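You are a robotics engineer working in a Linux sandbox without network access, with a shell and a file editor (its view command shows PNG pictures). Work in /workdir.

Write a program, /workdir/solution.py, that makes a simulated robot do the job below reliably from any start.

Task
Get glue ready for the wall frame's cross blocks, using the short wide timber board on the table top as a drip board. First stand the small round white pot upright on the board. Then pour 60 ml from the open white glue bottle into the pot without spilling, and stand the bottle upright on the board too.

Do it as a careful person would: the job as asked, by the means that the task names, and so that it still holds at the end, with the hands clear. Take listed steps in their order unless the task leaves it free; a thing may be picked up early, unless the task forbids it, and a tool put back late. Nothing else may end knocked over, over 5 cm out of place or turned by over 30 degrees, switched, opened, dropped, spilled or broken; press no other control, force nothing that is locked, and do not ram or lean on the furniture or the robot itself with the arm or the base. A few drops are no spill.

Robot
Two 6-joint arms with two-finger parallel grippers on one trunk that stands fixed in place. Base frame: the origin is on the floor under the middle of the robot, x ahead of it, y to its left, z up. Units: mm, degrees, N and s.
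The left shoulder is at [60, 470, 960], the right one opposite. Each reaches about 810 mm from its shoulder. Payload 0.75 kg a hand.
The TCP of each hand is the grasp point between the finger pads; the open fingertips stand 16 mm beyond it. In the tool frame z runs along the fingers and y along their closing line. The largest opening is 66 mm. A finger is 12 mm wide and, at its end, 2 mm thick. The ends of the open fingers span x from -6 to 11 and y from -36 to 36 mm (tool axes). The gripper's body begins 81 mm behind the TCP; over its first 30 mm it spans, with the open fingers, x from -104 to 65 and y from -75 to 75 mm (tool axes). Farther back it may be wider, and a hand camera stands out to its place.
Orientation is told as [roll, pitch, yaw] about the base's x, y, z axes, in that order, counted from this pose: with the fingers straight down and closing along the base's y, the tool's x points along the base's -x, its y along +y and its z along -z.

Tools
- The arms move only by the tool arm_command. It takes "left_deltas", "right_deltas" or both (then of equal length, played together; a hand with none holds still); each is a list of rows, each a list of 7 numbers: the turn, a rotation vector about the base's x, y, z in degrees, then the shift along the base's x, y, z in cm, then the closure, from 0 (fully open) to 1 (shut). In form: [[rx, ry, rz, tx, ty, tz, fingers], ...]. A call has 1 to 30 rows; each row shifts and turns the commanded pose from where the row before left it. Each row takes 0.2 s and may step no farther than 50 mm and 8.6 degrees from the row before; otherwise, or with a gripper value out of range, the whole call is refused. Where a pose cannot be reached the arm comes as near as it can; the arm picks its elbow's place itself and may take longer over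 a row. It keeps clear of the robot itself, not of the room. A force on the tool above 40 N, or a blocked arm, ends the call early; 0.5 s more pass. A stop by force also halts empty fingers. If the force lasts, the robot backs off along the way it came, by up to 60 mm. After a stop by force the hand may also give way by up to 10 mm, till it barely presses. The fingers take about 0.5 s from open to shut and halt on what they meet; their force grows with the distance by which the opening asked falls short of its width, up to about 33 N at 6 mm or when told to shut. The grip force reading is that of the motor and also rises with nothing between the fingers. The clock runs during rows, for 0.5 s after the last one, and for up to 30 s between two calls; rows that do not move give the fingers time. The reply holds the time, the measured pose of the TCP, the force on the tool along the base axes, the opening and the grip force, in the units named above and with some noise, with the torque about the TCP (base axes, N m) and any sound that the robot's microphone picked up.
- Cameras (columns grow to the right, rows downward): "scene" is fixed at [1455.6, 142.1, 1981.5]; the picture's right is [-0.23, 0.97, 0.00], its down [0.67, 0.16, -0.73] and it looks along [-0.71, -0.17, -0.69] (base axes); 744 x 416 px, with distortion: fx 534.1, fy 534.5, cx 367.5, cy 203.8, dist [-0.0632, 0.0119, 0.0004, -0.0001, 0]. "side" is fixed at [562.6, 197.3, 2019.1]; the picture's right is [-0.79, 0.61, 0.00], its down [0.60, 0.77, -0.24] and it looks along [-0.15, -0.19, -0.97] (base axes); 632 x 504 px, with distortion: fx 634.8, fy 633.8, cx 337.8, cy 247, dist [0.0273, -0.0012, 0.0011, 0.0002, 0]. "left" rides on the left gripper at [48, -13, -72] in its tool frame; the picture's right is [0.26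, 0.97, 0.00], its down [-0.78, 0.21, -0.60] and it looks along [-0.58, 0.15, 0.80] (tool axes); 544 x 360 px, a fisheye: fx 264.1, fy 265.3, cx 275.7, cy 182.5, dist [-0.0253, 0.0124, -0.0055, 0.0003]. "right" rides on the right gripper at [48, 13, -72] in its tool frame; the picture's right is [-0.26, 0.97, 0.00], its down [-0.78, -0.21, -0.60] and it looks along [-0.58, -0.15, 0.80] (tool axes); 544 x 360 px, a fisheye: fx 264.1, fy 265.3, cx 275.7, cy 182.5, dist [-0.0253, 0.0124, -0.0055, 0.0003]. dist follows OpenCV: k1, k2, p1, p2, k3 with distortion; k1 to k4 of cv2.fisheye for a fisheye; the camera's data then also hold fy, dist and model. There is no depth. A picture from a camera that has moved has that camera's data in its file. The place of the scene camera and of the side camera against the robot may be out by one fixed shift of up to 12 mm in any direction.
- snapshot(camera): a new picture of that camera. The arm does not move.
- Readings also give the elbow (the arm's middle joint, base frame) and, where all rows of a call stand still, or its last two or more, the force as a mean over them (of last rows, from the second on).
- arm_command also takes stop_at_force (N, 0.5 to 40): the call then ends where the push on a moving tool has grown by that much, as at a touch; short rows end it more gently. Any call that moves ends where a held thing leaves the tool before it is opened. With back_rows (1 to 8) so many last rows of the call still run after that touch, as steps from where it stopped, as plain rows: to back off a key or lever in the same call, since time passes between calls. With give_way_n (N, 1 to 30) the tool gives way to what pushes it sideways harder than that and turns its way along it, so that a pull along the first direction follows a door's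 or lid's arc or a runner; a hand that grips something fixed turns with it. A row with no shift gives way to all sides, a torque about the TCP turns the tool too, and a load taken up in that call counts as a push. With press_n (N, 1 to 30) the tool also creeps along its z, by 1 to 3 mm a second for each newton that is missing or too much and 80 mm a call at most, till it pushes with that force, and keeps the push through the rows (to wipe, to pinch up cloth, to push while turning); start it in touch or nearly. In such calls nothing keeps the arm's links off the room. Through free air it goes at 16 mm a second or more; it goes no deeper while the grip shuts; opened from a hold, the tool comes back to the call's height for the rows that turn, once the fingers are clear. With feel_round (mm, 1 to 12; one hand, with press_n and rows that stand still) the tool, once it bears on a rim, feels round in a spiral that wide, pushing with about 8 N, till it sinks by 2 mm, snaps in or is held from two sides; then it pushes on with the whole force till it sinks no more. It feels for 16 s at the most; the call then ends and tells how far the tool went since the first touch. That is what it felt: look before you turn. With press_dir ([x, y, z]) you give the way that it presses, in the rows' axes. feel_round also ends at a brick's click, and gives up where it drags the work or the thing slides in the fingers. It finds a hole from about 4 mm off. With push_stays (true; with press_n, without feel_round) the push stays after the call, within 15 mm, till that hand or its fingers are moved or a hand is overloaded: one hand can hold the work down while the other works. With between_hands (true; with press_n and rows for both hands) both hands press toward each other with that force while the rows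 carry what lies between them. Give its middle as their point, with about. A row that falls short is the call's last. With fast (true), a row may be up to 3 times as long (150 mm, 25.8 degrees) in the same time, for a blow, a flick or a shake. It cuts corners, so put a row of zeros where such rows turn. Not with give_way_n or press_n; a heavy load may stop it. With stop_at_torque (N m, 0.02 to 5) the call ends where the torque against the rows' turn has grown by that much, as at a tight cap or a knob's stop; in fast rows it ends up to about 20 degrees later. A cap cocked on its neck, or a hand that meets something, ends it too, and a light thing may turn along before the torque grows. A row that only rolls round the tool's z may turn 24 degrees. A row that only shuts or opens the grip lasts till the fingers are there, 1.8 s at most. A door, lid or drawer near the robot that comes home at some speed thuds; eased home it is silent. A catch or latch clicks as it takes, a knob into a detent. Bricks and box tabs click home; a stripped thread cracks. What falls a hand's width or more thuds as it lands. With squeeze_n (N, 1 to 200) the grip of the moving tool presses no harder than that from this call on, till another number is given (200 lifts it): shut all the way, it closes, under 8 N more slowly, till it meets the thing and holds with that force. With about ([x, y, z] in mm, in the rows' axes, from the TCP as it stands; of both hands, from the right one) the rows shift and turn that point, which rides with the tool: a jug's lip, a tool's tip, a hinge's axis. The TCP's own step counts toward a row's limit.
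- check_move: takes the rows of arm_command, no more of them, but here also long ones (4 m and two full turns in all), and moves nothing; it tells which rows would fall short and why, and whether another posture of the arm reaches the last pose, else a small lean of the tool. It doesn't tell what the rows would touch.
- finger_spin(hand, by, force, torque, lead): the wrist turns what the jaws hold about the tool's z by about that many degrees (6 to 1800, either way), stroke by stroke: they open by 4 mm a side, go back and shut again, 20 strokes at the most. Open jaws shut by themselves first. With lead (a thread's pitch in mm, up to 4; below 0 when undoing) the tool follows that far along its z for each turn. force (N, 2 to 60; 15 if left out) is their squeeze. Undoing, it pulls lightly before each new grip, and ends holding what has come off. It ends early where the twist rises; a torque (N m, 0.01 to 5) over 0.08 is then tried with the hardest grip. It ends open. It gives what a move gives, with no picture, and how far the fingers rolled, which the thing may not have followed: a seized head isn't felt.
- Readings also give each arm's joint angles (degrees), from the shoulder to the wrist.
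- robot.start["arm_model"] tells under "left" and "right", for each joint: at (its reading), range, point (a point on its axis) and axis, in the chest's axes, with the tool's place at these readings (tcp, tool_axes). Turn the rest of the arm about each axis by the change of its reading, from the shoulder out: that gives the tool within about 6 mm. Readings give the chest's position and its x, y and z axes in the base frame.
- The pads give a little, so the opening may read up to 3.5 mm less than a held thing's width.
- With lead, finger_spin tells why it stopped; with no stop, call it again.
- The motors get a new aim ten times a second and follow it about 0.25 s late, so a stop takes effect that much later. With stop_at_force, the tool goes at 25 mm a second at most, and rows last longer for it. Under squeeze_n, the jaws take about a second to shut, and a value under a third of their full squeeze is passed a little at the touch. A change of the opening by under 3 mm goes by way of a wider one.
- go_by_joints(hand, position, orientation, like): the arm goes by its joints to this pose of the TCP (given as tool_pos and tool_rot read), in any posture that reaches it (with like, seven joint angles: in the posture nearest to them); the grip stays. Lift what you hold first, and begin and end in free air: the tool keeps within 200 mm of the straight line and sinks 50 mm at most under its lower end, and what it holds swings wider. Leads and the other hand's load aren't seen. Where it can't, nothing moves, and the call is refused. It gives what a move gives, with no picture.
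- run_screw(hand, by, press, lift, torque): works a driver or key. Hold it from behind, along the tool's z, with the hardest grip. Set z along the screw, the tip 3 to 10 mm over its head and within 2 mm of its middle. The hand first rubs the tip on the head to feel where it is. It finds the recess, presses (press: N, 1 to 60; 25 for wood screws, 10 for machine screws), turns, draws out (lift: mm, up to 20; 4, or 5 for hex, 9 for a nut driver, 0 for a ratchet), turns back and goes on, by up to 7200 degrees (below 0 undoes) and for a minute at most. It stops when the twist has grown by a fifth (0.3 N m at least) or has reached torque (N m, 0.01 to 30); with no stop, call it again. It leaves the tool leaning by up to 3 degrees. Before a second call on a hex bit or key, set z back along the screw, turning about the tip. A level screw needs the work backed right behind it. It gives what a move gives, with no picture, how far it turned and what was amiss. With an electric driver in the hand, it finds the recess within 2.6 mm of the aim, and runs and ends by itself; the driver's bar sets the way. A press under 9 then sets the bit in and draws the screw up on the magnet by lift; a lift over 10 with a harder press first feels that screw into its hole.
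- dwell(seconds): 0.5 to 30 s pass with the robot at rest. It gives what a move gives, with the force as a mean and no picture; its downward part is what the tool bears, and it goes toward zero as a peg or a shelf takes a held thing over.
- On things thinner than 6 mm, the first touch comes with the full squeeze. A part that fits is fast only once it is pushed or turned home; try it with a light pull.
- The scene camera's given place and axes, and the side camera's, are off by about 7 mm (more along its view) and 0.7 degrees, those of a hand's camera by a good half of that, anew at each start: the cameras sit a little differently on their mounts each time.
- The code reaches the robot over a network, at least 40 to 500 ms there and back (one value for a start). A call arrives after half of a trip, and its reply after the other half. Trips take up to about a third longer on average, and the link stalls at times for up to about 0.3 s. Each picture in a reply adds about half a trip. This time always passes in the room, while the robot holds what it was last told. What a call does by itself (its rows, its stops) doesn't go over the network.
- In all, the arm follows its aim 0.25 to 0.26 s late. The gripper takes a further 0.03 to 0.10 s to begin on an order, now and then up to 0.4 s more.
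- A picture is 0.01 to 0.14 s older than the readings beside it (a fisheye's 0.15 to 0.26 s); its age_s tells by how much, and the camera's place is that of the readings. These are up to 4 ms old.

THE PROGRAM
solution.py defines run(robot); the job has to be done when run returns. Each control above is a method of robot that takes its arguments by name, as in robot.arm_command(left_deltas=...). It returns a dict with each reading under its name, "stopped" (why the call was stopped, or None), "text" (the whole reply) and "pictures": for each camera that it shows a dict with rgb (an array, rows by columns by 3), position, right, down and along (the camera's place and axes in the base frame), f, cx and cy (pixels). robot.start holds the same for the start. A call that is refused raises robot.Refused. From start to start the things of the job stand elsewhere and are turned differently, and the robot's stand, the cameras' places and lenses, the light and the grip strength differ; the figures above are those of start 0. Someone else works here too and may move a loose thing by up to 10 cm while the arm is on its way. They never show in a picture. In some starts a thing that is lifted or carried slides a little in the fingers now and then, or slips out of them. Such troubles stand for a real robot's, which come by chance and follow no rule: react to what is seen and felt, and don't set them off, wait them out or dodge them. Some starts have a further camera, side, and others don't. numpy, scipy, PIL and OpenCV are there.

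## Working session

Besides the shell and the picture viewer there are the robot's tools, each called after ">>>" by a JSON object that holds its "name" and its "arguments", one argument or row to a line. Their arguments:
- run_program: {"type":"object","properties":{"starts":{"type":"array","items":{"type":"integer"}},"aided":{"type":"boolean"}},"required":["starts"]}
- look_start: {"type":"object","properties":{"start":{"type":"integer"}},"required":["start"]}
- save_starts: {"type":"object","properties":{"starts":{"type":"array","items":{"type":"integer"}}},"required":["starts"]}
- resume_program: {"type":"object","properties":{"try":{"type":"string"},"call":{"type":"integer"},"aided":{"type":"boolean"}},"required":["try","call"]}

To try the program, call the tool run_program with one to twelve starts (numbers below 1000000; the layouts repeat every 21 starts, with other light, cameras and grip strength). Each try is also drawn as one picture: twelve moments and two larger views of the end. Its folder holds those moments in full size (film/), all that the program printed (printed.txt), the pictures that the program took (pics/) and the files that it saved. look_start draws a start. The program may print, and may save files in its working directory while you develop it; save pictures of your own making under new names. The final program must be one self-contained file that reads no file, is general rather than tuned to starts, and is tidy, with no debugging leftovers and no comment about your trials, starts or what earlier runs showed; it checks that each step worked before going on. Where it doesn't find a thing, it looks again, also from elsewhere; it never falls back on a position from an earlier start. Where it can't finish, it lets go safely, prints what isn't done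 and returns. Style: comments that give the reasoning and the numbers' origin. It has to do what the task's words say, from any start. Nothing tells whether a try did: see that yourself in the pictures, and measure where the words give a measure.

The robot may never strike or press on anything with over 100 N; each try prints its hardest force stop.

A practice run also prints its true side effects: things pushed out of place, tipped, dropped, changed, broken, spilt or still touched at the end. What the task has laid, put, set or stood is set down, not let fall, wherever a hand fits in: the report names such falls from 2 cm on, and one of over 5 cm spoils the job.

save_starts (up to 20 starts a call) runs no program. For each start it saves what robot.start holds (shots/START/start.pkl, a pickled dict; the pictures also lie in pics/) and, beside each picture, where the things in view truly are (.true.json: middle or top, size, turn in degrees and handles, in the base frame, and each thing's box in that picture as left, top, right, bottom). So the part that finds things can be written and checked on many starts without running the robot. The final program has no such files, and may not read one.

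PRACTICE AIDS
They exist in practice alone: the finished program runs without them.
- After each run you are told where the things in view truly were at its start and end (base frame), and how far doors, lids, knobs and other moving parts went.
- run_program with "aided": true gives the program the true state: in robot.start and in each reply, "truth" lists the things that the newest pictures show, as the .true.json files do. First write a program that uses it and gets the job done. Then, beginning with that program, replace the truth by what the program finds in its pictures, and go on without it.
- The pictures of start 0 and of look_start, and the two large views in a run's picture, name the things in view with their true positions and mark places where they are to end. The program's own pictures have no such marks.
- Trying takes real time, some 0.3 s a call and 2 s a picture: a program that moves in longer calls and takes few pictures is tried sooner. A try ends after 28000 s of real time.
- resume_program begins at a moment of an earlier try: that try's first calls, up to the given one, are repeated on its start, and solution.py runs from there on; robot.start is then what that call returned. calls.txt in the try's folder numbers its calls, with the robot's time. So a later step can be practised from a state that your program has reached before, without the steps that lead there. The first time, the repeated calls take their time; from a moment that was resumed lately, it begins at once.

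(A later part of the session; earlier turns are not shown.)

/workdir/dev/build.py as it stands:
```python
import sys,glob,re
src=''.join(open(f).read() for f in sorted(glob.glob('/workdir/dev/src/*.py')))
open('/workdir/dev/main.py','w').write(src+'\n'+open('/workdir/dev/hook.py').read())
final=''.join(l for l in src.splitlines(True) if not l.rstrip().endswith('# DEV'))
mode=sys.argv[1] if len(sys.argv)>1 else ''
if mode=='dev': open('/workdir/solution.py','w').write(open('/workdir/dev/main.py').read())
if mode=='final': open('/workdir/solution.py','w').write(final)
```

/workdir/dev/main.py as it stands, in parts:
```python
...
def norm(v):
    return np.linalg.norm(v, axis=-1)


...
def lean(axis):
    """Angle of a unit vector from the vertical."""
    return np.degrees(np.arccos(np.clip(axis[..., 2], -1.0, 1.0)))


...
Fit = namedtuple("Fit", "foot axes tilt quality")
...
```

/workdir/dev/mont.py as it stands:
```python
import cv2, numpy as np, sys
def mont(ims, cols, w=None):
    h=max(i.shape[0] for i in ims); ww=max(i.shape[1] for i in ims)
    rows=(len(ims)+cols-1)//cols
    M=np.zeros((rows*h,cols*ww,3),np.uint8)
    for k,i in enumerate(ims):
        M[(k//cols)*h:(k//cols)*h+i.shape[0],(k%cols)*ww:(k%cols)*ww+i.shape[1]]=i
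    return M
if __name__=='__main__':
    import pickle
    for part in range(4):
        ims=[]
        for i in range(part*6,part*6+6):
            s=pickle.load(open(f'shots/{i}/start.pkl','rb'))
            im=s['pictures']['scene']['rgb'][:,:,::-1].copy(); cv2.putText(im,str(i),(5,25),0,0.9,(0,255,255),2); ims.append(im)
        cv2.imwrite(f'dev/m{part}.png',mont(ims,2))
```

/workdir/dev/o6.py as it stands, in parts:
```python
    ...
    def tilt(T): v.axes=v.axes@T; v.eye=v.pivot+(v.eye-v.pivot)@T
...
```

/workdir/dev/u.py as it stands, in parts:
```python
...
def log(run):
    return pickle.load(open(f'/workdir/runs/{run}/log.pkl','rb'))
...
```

```bash
cd /workdir/dev && sed -n 251,490p src/e_job.py; cat u.py; cat hook.py
```

```text
        foot, axes = arm.carried()
        gap = (foot + thing.solid @ axes.T)[:, 2].min() - BOARD_Z
        arm.touch_down(gap, sure=gap - 14)
        self.at[thing.name] = foot * FLAT + BOARD_Z * UP, about_z(bearing(axes[:, 0]))
        self.let_go(arm)
        view = watcher.view()
        self.update(view, BOARD)
        if not self.stands_on_board(thing, view):
            raise Trouble(f"the {thing.name} stands over the board's edge")

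    # The pot.

    def pot_spot(self):
        return choose_pot_spot(self.at["board"], self.right, self.left, self.places(BOTTLE))

    def pick_pot(self):
        arm = self.right
        self.inspect(arm, POT, CLOSE_LOOK)
        foot = self.at["pot"][0]
        azimuth, down, side = plan_pot_grip(arm, foot, self.pot_spot(), self.places(BOARD, BOTTLE))
        note("plan pot", down, side, azimuth)  # DEV
        # From here the camera, which sits under the tool, sees the whole pot between the fingers.
        arm.travel(foot - 70 * heading(azimuth) + 85 * UP, tool_axes(azimuth, np.clip(down, 45, 60)), HINGED_DOWN)
        self.update(arm.view(), POT, TURNED_OVER)
        foot, tilt = self.at["pot"][0], arm.tilt
        p, R = rim_grip(foot, azimuth, down, side)
        R = tilt @ R
        arm.closure = 1 - 44 / FULL_OPENING
        arm.move(arm.drawn_in(p + 40 * UP, R, LAST_STRETCH), R, HINGED_DOWN, within=5)
        self.confirm(arm, POT)
        arm.move(p, R, speed=50, within=4)
        self.take_up(arm, POT, (foot - arm.p) @ tilt.T @ arm.R, arm.R.T @ tilt)

    def stand_pot(self):
        if self.left.held:      # its camera is needed
            self.put_back(self.left)
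            self.left.park()
            self.survey()
        self.inspect(self.left, BOARD, BOARD_LOOK)
        if not self.right.held:
            self.pick_pot()

        def plan():
            return plan_landing(self.right, self.right.held, self.pot_spot()[None], 0.0, self.places(BOARD, BOTTLE))

        self.set_down(self.right, self.left, plan)

    # The bottle.

    def pick_bottle(self):
        arm = self.left
        self.inspect(arm, BOTTLE, CLOSE_LOOK)
        azimuth, down = plan_bottle_grip(arm, self.at["bottle"], self.at["board"], self.at["pot"][0],
                                         self.places(BOARD, POT))
        R = tool_axes(azimuth, down)
        arm.travel(self.at["bottle"][0] + BODY_GRIP_Z * UP - 110 * heading(azimuth), R, HINGED_SIDEWAYS)
        # At 60 mm the fingertips are still short of the bottle. So short a move adds little error, and a wide search
        # could take the room's edges for the bottle's.
        for spread, back in ((TURNED_OVER, 60), (0.5, -4)):
            self.update(arm.view(), BOTTLE, spread)
            p = self.at["bottle"][0] + BODY_GRIP_Z * UP - back * heading(azimuth)
            arm.move(p, arm.tilt @ R, speed=50, within=4)
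        # The fingers centre the bottle and turn its long axis their way.
        self.take_up(arm, BOTTLE, (self.at["bottle"][0] - arm.p) @ R * [1, 0, 1], R.T @ about_z(azimuth))
        arm.check_hold()

    def stand_bottle(self):
        arm = self.left
        if not arm.held:
            self.pick_bottle()
        view = self.inspect(self.right, BOARD, BOARD_LOOK)
        self.update_on_board(view, POT)
        arm.follow_slide()
        if board_margin(self.at["board"], arm.carried()[0]) > -60:      # then it is in the picture
            self.update_held(view, arm)

        def plan():
            return plan_bottle_landing(arm, arm.held, self.at["board"], self.at["pot"][0], self.places(BOARD, POT),
                                       hovering_at=arm.carried()[0])

        self.set_down(arm, self.right, plan)

    # The glue.

    def watch_pot(self):
        """The right hand's levelled view of the pot; measures the glue in it."""
        view = self.right.view()
        self.update(view, POT)
        self.volume = glue_volume(view, self.at["pot"][0])
        return view

    def mouth_offset(self):
        """How far the bottle's mouth is from its place, which is 10 mm short of the pot's middle."""
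        foot, axes = self.left.carried()
        return (foot + MOUTH_Z * axes[:, 2] + 10 * unit(axes[:, 2] * FLAT) - self.at["pot"][0]) * FLAT

    def pouring_aim(self):
        return plan_pour(self.left, self.left.held, self.at["pot"][0], self.places(BOARD, POT))[1:]

    def tip_until_it_runs(self):
        """Tip the bottle step by step, keeping its mouth over the pot, until the glue in the pot grows."""
        arm, before, roll, doubts = self.left, self.volume, SAFE_ROLL, 0
        step = max(DOSE_ML - before, 12) / 2 / ML_PER_DEGREE    # near level, it lets out half of what is missing
        spare = 25          # the loaded arm sags by up to that much unseen
        least_lag = np.inf  # the least by which the bottle's tilt has been seen to trail the wrist's roll
        while True:
            if roll == SAFE_ROLL:
                aim = self.pouring_aim()
            p, R = pour_pose(self.at["pot"][0] + POT_HEIGHT * UP, arm.held, *aim, roll)
            arm.move(arm.drawn_in(p + spare * UP, R, LAST_STRETCH), R, speed=50, within=5)
            arm.check_hold()
            view = self.watch_pot()
            if self.volume > before + (2 if before else 0):
                note("runs at", roll, true(BOTTLE)[2], "ml", self.volume)  # DEV
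                return
            seen, tilt = self.update_held(view, arm), lean(arm.carried()[1][:, 2])
            # The loaded wrist trails by up to 15 degrees, of which 6 come on the way. Twice that means a false fit.
            seen = seen and roll - tilt < least_lag + 12
            least_lag = min(least_lag, roll - tilt) if seen else least_lag
            note("roll", roll, "tilt", tilt, true(BOTTLE)[2], "mouth", self.mouth_offset(), "error", arm.error, "str", norm(arm.wrist(arm.p, arm.R)), "ml", self.volume)  # DEV
            # At the end of its reach the arm may not get nearer. Up to 21 mm off, the stream still clears the rim.
            if seen and norm(self.mouth_offset()) < 12 + 3 * doubts:
                roll, doubts = roll + (6.0 if roll - least_lag < 72 else step), 0
            else:
                doubts += 1
            spare = 0 if seen else spare
            if doubts > 3:
                raise Trouble("the bottle's mouth cannot be seen over the pot")
            if roll > 125:
                raise Trouble("no glue comes out of the bottle")

    def dose(self, last):
        """Pour in pulses, beginning with the bottle just running; last is what the pot held before it ran.

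        Falling glue heaps up in the pot and hides 5 to 10 ml, so the bottle is tipped back for each measurement.
        A pulse of 2.5 s lets out three quarters of what stands over the lip; the rest is allowed for in the next one.
        The wrist comes to rest up to 0.6 degrees off, which is 6 ml, so the last pulses are kept under a second.
        """
        arm = self.left
        depth = arm.tipping()
        for _ in range(25):
            arm.roll(depth - 9 - arm.tipping(), 5.0)
            self.robot.dwell(seconds=0.6)
            arm.check_hold()
            seen = self.update_held(self.watch_pot(), arm)
            missing, gained = DOSE_ML - self.volume, max(self.volume - last, 0)
            note("ML", self.volume, "depth", depth, "mouth", self.mouth_offset())  # DEV
            if missing < 1.5:       # half of what a short pulse gives
                return
            if seen and norm(self.mouth_offset()) > 15:
                arm.carry(arm.carried()[0] - self.mouth_offset(), arm.R, speed=40, within=4)
            depth += np.clip((missing - gained / 2) / ML_PER_DEGREE, -1.5, 2.3)     # deeper, the stream would jet
            last = self.volume
            arm.roll(depth - arm.tipping(), 2.0)
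            note("pulse", arm.tipping(), true(BOTTLE)[2])  # DEV
            if missing > 15:
                self.robot.dwell(seconds=1.5)
        raise Trouble("no more glue comes out of the bottle")

    def pour(self):
        arm = self.left
        if not arm.held:
            self.pick_bottle()
        before = self.volume = glue_volume(self.inspect(self.right, POT, GLUE_LOOK), self.at["pot"][0])
        if before > ENOUGH_ML:
            return
        arm.check_hold()
        azimuth = self.pouring_aim()[0]
        # The foot dips by 15 mm on the way between upright and tipped.
        beside = self.at["pot"][0] + 120 * heading(azimuth + 90) + (HOVER + 20) * UP, upright_axes(arm.held, azimuth)
        arm.carry(*beside, HINGED_SIDEWAYS)
        arm.check_hold()
        try:
            self.tip_until_it_runs()
            self.dose(before)
        finally:
            if arm.held:    # stop the glue first, and let the last drip fall into the pot
                arm.roll(min(SAFE_ROLL - arm.tipping(), 0), 6.0)
                arm.carry(*beside, speed=60, within=12)

    # The whole.

    def do_what_is_left(self):
        self.survey()
        if not self.stands_on_board(POT):
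            self.stand_pot()
        self.undone = ["the glue is not poured", "the bottle is not on the board"]
        if self.volume <= ENOUGH_ML:
            self.pour()
        self.undone = ["the bottle is not on the board"]
        if not self.stands_on_board(BOTTLE):
            self.stand_bottle()
        self.undone = ["the hands are not clear"]
        self.clear_hands()
        self.undone = ["pot and bottle could not both be seen on the board at the end"]
        self.survey()
        if not (self.on_board(POT) and self.on_board(BOTTLE)):
            raise Trouble("something has left the board")

    def clear_hands(self):
        """Take the hands out of the way: a loaded one back over where its load came from, an empty one home."""
        for arm in (self.left, self.right):
            if arm.held and arm.holds_badly():
                self.put_back(arm)
            if arm.held:
                self.carry_back(arm)
            else:
                if arm.closure > 0.9 or arm.p[2] < BENCH_Z + 140:
                    self.let_go(arm)
                arm.closure = 0.0
                arm.park()


def run(robot):
    job, troubles = Job(robot), []
    # Each attempt takes stock afresh and does what is left. A trouble that keeps coming back is not one of chance.
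    while len(troubles) < 20 and not any(troubles.count(trouble) > 9 for trouble in troubles):
        try:
            if troubles:
                job.clear_hands()
            job.do_what_is_left()
            print(f"Done: pot and bottle stand on the board, with {job.volume:.0f} ml of glue in the pot.")
            return
        except (Trouble, robot.Refused) as trouble:
            print(f"Trouble: {trouble}.")
            troubles.append(str(trouble))
            note("TROUBLE", str(trouble))  # DEV
    for arm in (job.left, job.right):
        try:
            if arm.held:
                job.put_back(arm)
            arm.park()
        except (Trouble, robot.Refused) as trouble:
            print(f"Trouble: {trouble}.")
    print("Not done:", "; ".join(job.undone) + ".")
import sys; sys.path.insert(0,'/workdir/dev')
import main as M, cv2, numpy as np, pickle, json, glob, time
from mont import mont
np.set_printoptions(precision=1,suppress=True,linewidth=200)
COL=[(255,0,0),(0,255,255),(0,255,0),(0,0,255),(255,0,255)]
NAME={'pot':'glue pot','bottle':'glue bottle','board':'dusty timber offcut'}
TH={'pot':M.POT,'bottle':M.BOTTLE,'board':M.BOARD}
def truth(i):
    th={}
    for f in glob.glob(f'/workdir/shots/{i}/pics/*.true.json'):
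        for t in json.load(open(f))['things']: th[t['name']]=t
    return th
def start(i): return pickle.load(open(f'/workdir/shots/{i}/start.pkl','rb'))
def tp(t): return np.array([t['centre'][0],t['centre'][1],t['foot_top_z'][0]]),M.about_z(t['yaw'])
def overlay(view,items,size=400,txt='',pad=12,dots=True):
    uvs=[M.contour_pixels(view,sh,p,R) for sh,p,R in items]
    uv=np.vstack([u[1] for u in uvs]); lo=np.maximum(uv.min(0)-pad,0); hi=np.minimum(uv.max(0)+pad,view.size); c=(lo+hi)/2; k=size/max((hi-lo).max(),20)
    A=np.array([[k,0,size/2-k*c[0]],[0,k,size/2-k*c[1]]])
    im=cv2.warpAffine(view.lens['rgb'][:,:,::-1].copy(),A,(size,size),flags=cv2.INTER_CUBIC)
    for _,u,n,kinds in uvs if dots else []:
        for a,b,kd in zip(u,n,kinds):
            a=np.clip(A@[*a,1],-999,2999); cv2.circle(im,(int(a[0]*16),int(a[1]*16)),16,COL[kd],-1,cv2.LINE_AA,4)
    cv2.putText(im,txt,(3,14),0,0.5,(0,255,255),1,cv2.LINE_AA)
    return im
def log(run):
    return pickle.load(open(f'/workdir/runs/{run}/log.pkl','rb'))
class FakeArm:
    def __init__(s,p): s.p=p; s.error=np.zeros(3); s.tilt=np.eye(3); s.levelled=False; s.R=np.eye(3); s.mount=np.zeros(3)
def shot(L,k):
    s=L['shots'][k]; pic=dict(s['pic']); pic['rgb']=cv2.imdecode(pic['rgb'],1)
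    return M.View(pic,FakeArm(np.array(s['r'][s['cam']+'_tool_pos'])) if s['cam'] in('left','right') else None)
def fits(L,k):
    return [(e[2],e[3],e[4],e[5],e[6],M.Fit(*e[7])) for e in L['trace'] if e[0]=='fit' and e[1]==k]
def drawn(L,k,size=400,full=False,dots=True):
    v=shot(L,k); im=v.lens['rgb'][:,:,::-1].copy(); UV=[]
    for e in L['trace']:
        if e[0]=='fit' and e[1]==k:
            v.pivot,v.eye,v.axes=e[4:7]; F=M.Fit(*e[7]); pv=e[8] if len(e)>8 and e[8] is not None else v.pivot
            _,uv,n,kinds=M.contour_pixels(v,TH[e[3]],pv+F.tilt@(F.foot-pv),F.tilt@F.axes); UV.append((uv,kinds))
    if full or not UV: A=np.array([[size/im.shape[0],0,0],[0,size/im.shape[0],0.]]); W=int(size*im.shape[1]/im.shape[0])
    else:
        uv=np.clip(UV[-1][0],0,v.size); lo=uv.min(0)-25; hi=uv.max(0)+25; c=(lo+hi)/2; s=size/(hi-lo).max(); A=np.array([[s,0,size/2-s*c[0]],[0,s,size/2-s*c[1]]]); W=size
    im=cv2.warpAffine(im,A,(W,size),flags=cv2.INTER_CUBIC)
    for uv,kinds in UV if dots else []:
        for a,kd in zip(uv,kinds):
            a=np.clip(A@[*a,1],-999,2999); cv2.circle(im,(int(a[0]*16),int(a[1]*16)),14,COL[kd],-1,cv2.LINE_AA,4)
    cv2.putText(im,str(k),(3,14),0,0.5,(0,255,255),1,cv2.LINE_AA)
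    return im

# ---- development only
import pickle as _pk, sys as _sys
np.set_printoptions(precision=1, suppress=True, linewidth=200)
_LOG = dict(shots=[], trace=[], truth={}, time=0.0)
_OUT = _sys.stdout
def note(*a):
    print(f"[{_LOG['time']:.0f}]", *[round(float(x), 2) if isinstance(x, (float, np.floating)) else x for x in a], file=_OUT, flush=True)
    _LOG['trace'].append(('note', len(_LOG['shots']), a))
def trace(*a):
    _LOG['trace'].append(tuple({k: v for k, v in x.items() if k not in ('pictures', 'text', 'truth')} if isinstance(x, dict) else x for x in a))
def true(thing):
    t = _LOG['truth'].get({'pot': 'glue pot', 'bottle': 'glue bottle', 'board': 'dusty timber offcut'}[thing.name])
    if not t: return np.zeros(3), 0.0, 0.0
    return np.array([*t['centre'][:2], t['foot_top_z'][0]]), t['yaw'], t['tilt']
def judge(tag, thing, view, f, pivot=None):
    p, yaw, tilt = true(thing)
    _LOG['trace'].append(('fit', len(_LOG['shots']) - 1, tag, thing.name, view.pivot, view.eye, view.axes, tuple(f), pivot))
    note(tag, thing.name, '#%d' % (len(_LOG['shots']) - 1), 'q', f.quality, 'err', f.foot - p, 'yaw', '' if thing is POT else wrap(bearing(f.axes[:, 0]) - yaw, 180.), 'tilt', turn_of(f.tilt)[:2])
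class _Proxy:
    def __init__(s, robot):
        s.r = robot; s.start = dict(robot.start); s.Refused = robot.Refused
        if len(s.start.get('pictures', {})) < 3:      # resumed
            pics = {}
            for c in ('left', 'right', 'scene', 'side'):
                try: pics.update(robot.snapshot(camera=c)['pictures'])
                except robot.Refused: pass
            s.start = dict(robot.dwell(seconds=0.5)); s.start['pictures'] = pics
        s.take(s.start); s.last = s.start
    def take(s, r):
        for t in r.get('truth', []): _LOG['truth'][t['name']] = t
        if 'time' in r: _LOG['time'] = r['time']; s.last = r
        for c, p in r.get('pictures', {}).items():
            q = dict(p); q['rgb'] = cv2.imencode('.png', p['rgb'])[1]
            _LOG['shots'].append(dict(cam=c, pic=q, truth=dict(_LOG['truth']), r={k: v for k, v in s.last.items() if k not in ('pictures', 'text', 'truth', 'arm_model')}))
        extra = [l for l in r.get('text', '').split('\n') if not l.startswith(('left_', 'right_', 'chest', 'time', 'stop')) and l and 'joints allow' not in l] if 'time' in r else []
        if extra: note('TEXT', extra)
        return r
    def __getattr__(s, name):
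        return lambda **kw: s.take(getattr(s.r, name)(**kw))
if 'run' in globals():
    _run = run
    def run(robot):
        global _OUT
        _OUT = open('notes.txt', 'w')
        try: _run(_Proxy(robot))
        except Trouble as t: print('TROUBLE', t); note('TROUBLE', str(t))
        finally: _pk.dump(_LOG, open('log.pkl', 'wb'))
```

```bash
cd /workdir/dev && python3 build.py >/dev/null; grep -n "held" ../runs/048_start238/notes.txt | tail -8; cat sh.py; python3 sh.py 3 450 048_start238:80,81,82; ls ../runs | wc -l; ls ../runs | cut -d_ -f1 | uniq -c | tail -14; df -h /workdir | tail -1
```

```text
150:[237] held 0,0 bottle #71 q 0.39 err [62.9 62.7 30.8] yaw -2.51 tilt [0.4 0.5]
155:[242] held 0,0 bottle #73 q 0.39 err [63.5 64.6 30.8] yaw -2.85 tilt [-0.3 -0.4]
160:[247] held 0,0 bottle #75 q 0.39 err [63.2 62.8 31.1] yaw -2.71 tilt [0.3 0.2]
165:[252] held 0,0 bottle #77 q 0.39 err [62.8 63.1 31. ] yaw -2.48 tilt [0.4 0.9]
172:[263] held 0,0 bottle #79 q 0.4 err [6.1 6.6 4.4] yaw -4.84 tilt [ 1.4 -0.4]
177:[270] held 0,0 bottle #81 q 0.38 err [13.9 25.4  0.6] yaw -1.03 tilt [ 6.8 -3.9]
182:[274] held 0,0 bottle #83 q 0.4 err [4.7 9.2 5.3] yaw -5.22 tilt [-8.5  4.1]
187:[278] held 0,0 bottle #85 q 0.38 err [ 5.8 12.2  1.2] yaw -7.07 tilt [-0.9  0.7]
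from u import *
# sh.py cols size[f] run:k,k,k ...
cols=int(sys.argv[1]); full=sys.argv[2].endswith('f'); size=int(sys.argv[2].rstrip('f')); ims=[]
for a in sys.argv[3:]:
    run,ks=a.split(':'); L=log(run)
    ims+=[drawn(L,int(k),size,full) for k in ks.split(',')]
cv2.imwrite('/workdir/dev/v.png',mont(ims,cols))
161
      1 035
      8 036
      1 037
      1 038
      1 039
      1 040
      1 041
      1 042
      1 043
      2 044
     12 045
     12 046
     12 047
     12 048
/dev/vda        252G  6.1G   76G   8% /
```

View /workdir/dev/v.png

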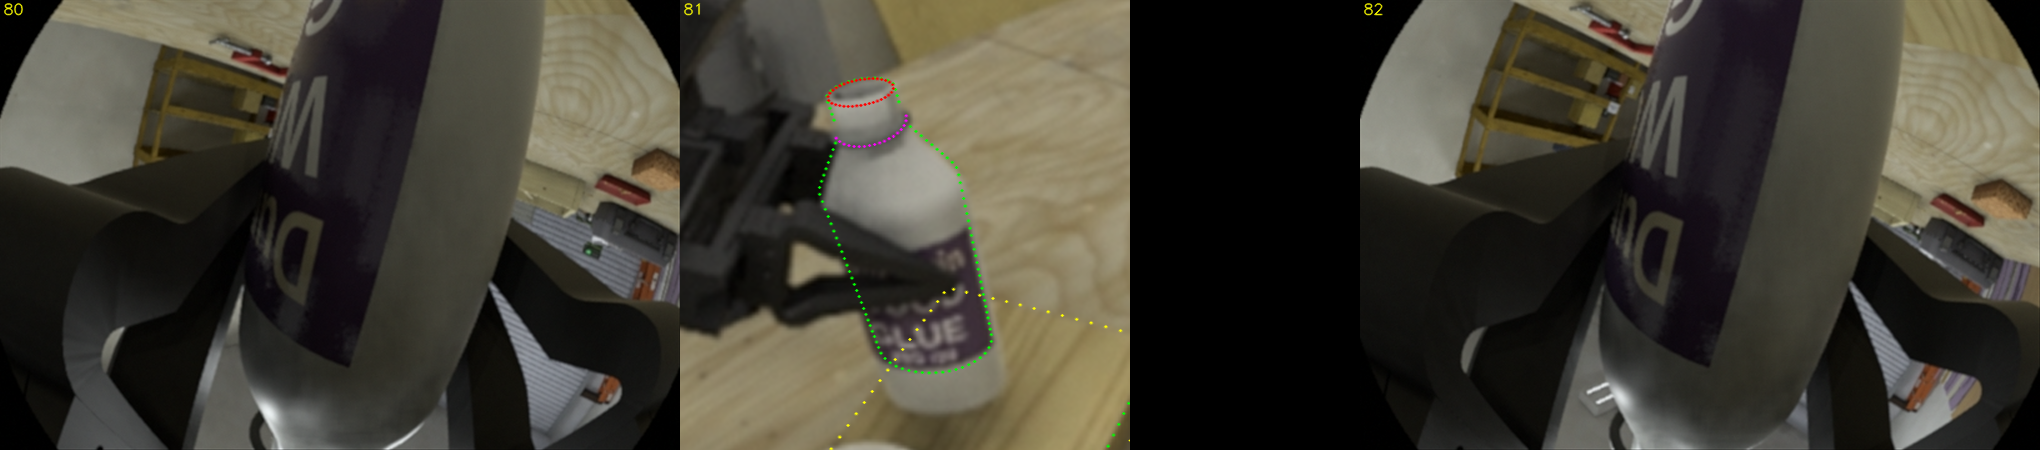

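```bash
cd /workdir/dev && cat > lab1.py <<'E'
from u import *
import os
rows=[]
for run in sorted(os.listdir('../runs')):
    if run<'036' or not os.path.exists(f'../runs/{run}/log.pkl'): continue
    L=log(run)
    for e in L['trace']:
        if e[0]=='fit' and e[3]=='bottle' and e[1]<len(L['shots']):
            t=L['shots'][e[1]]['truth'].get('glue bottle')
            if not t or t['tilt']>30: continue
            F=M.Fit(*e[7]); p=np.array([*t['centre'][:2],t['foot_top_z'][0]])
            held=e[2].startswith('held')
            foot=e[8]+F.tilt@(F.foot-e[8]) if held else F.foot
            ax=(F.tilt@F.axes)[:,2] if held else M.UP
            rows.append((run,e[1],e[2][:9],F.quality,*(foot-p),M.lean(ax),t['tilt']))
pickle.dump(rows,open('lab1.pkl','wb'))
H=[r for r in rows if r[2].startswith('held')]
print(len(rows),len(H))
for r in H:
    if np.linalg.norm(r[4:7])>26 or abs(r[7]-r[8])>7: print(r[:3],np.round(r[3],2),np.array(r[4:]))
E
python3 lab1.py
```

```text
353 124
('045_start201', 56, 'held 0,0') 0.4 [16.  19.4 11.7 11.9 13. ]
('045_start206', 59, 'held 0,0') 0.39 [-13.8  25.3   0.7   1.9   3. ]
('045_start206', 61, 'held 0,0') 0.51 [-15.   23.2   6.3   1.4   1. ]
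('045_start206', 63, 'held 0,0') 0.52 [-13.8  23.5   6.3   0.1   1. ]
('048_start238', 81, 'held 0,0') 0.38 [20.2 36.3  3.6  7.6  3. ]
('048_start246', 61, 'held 0,0') 0.37 [28.5 -0.8  3.7  2.6  1. ]
```

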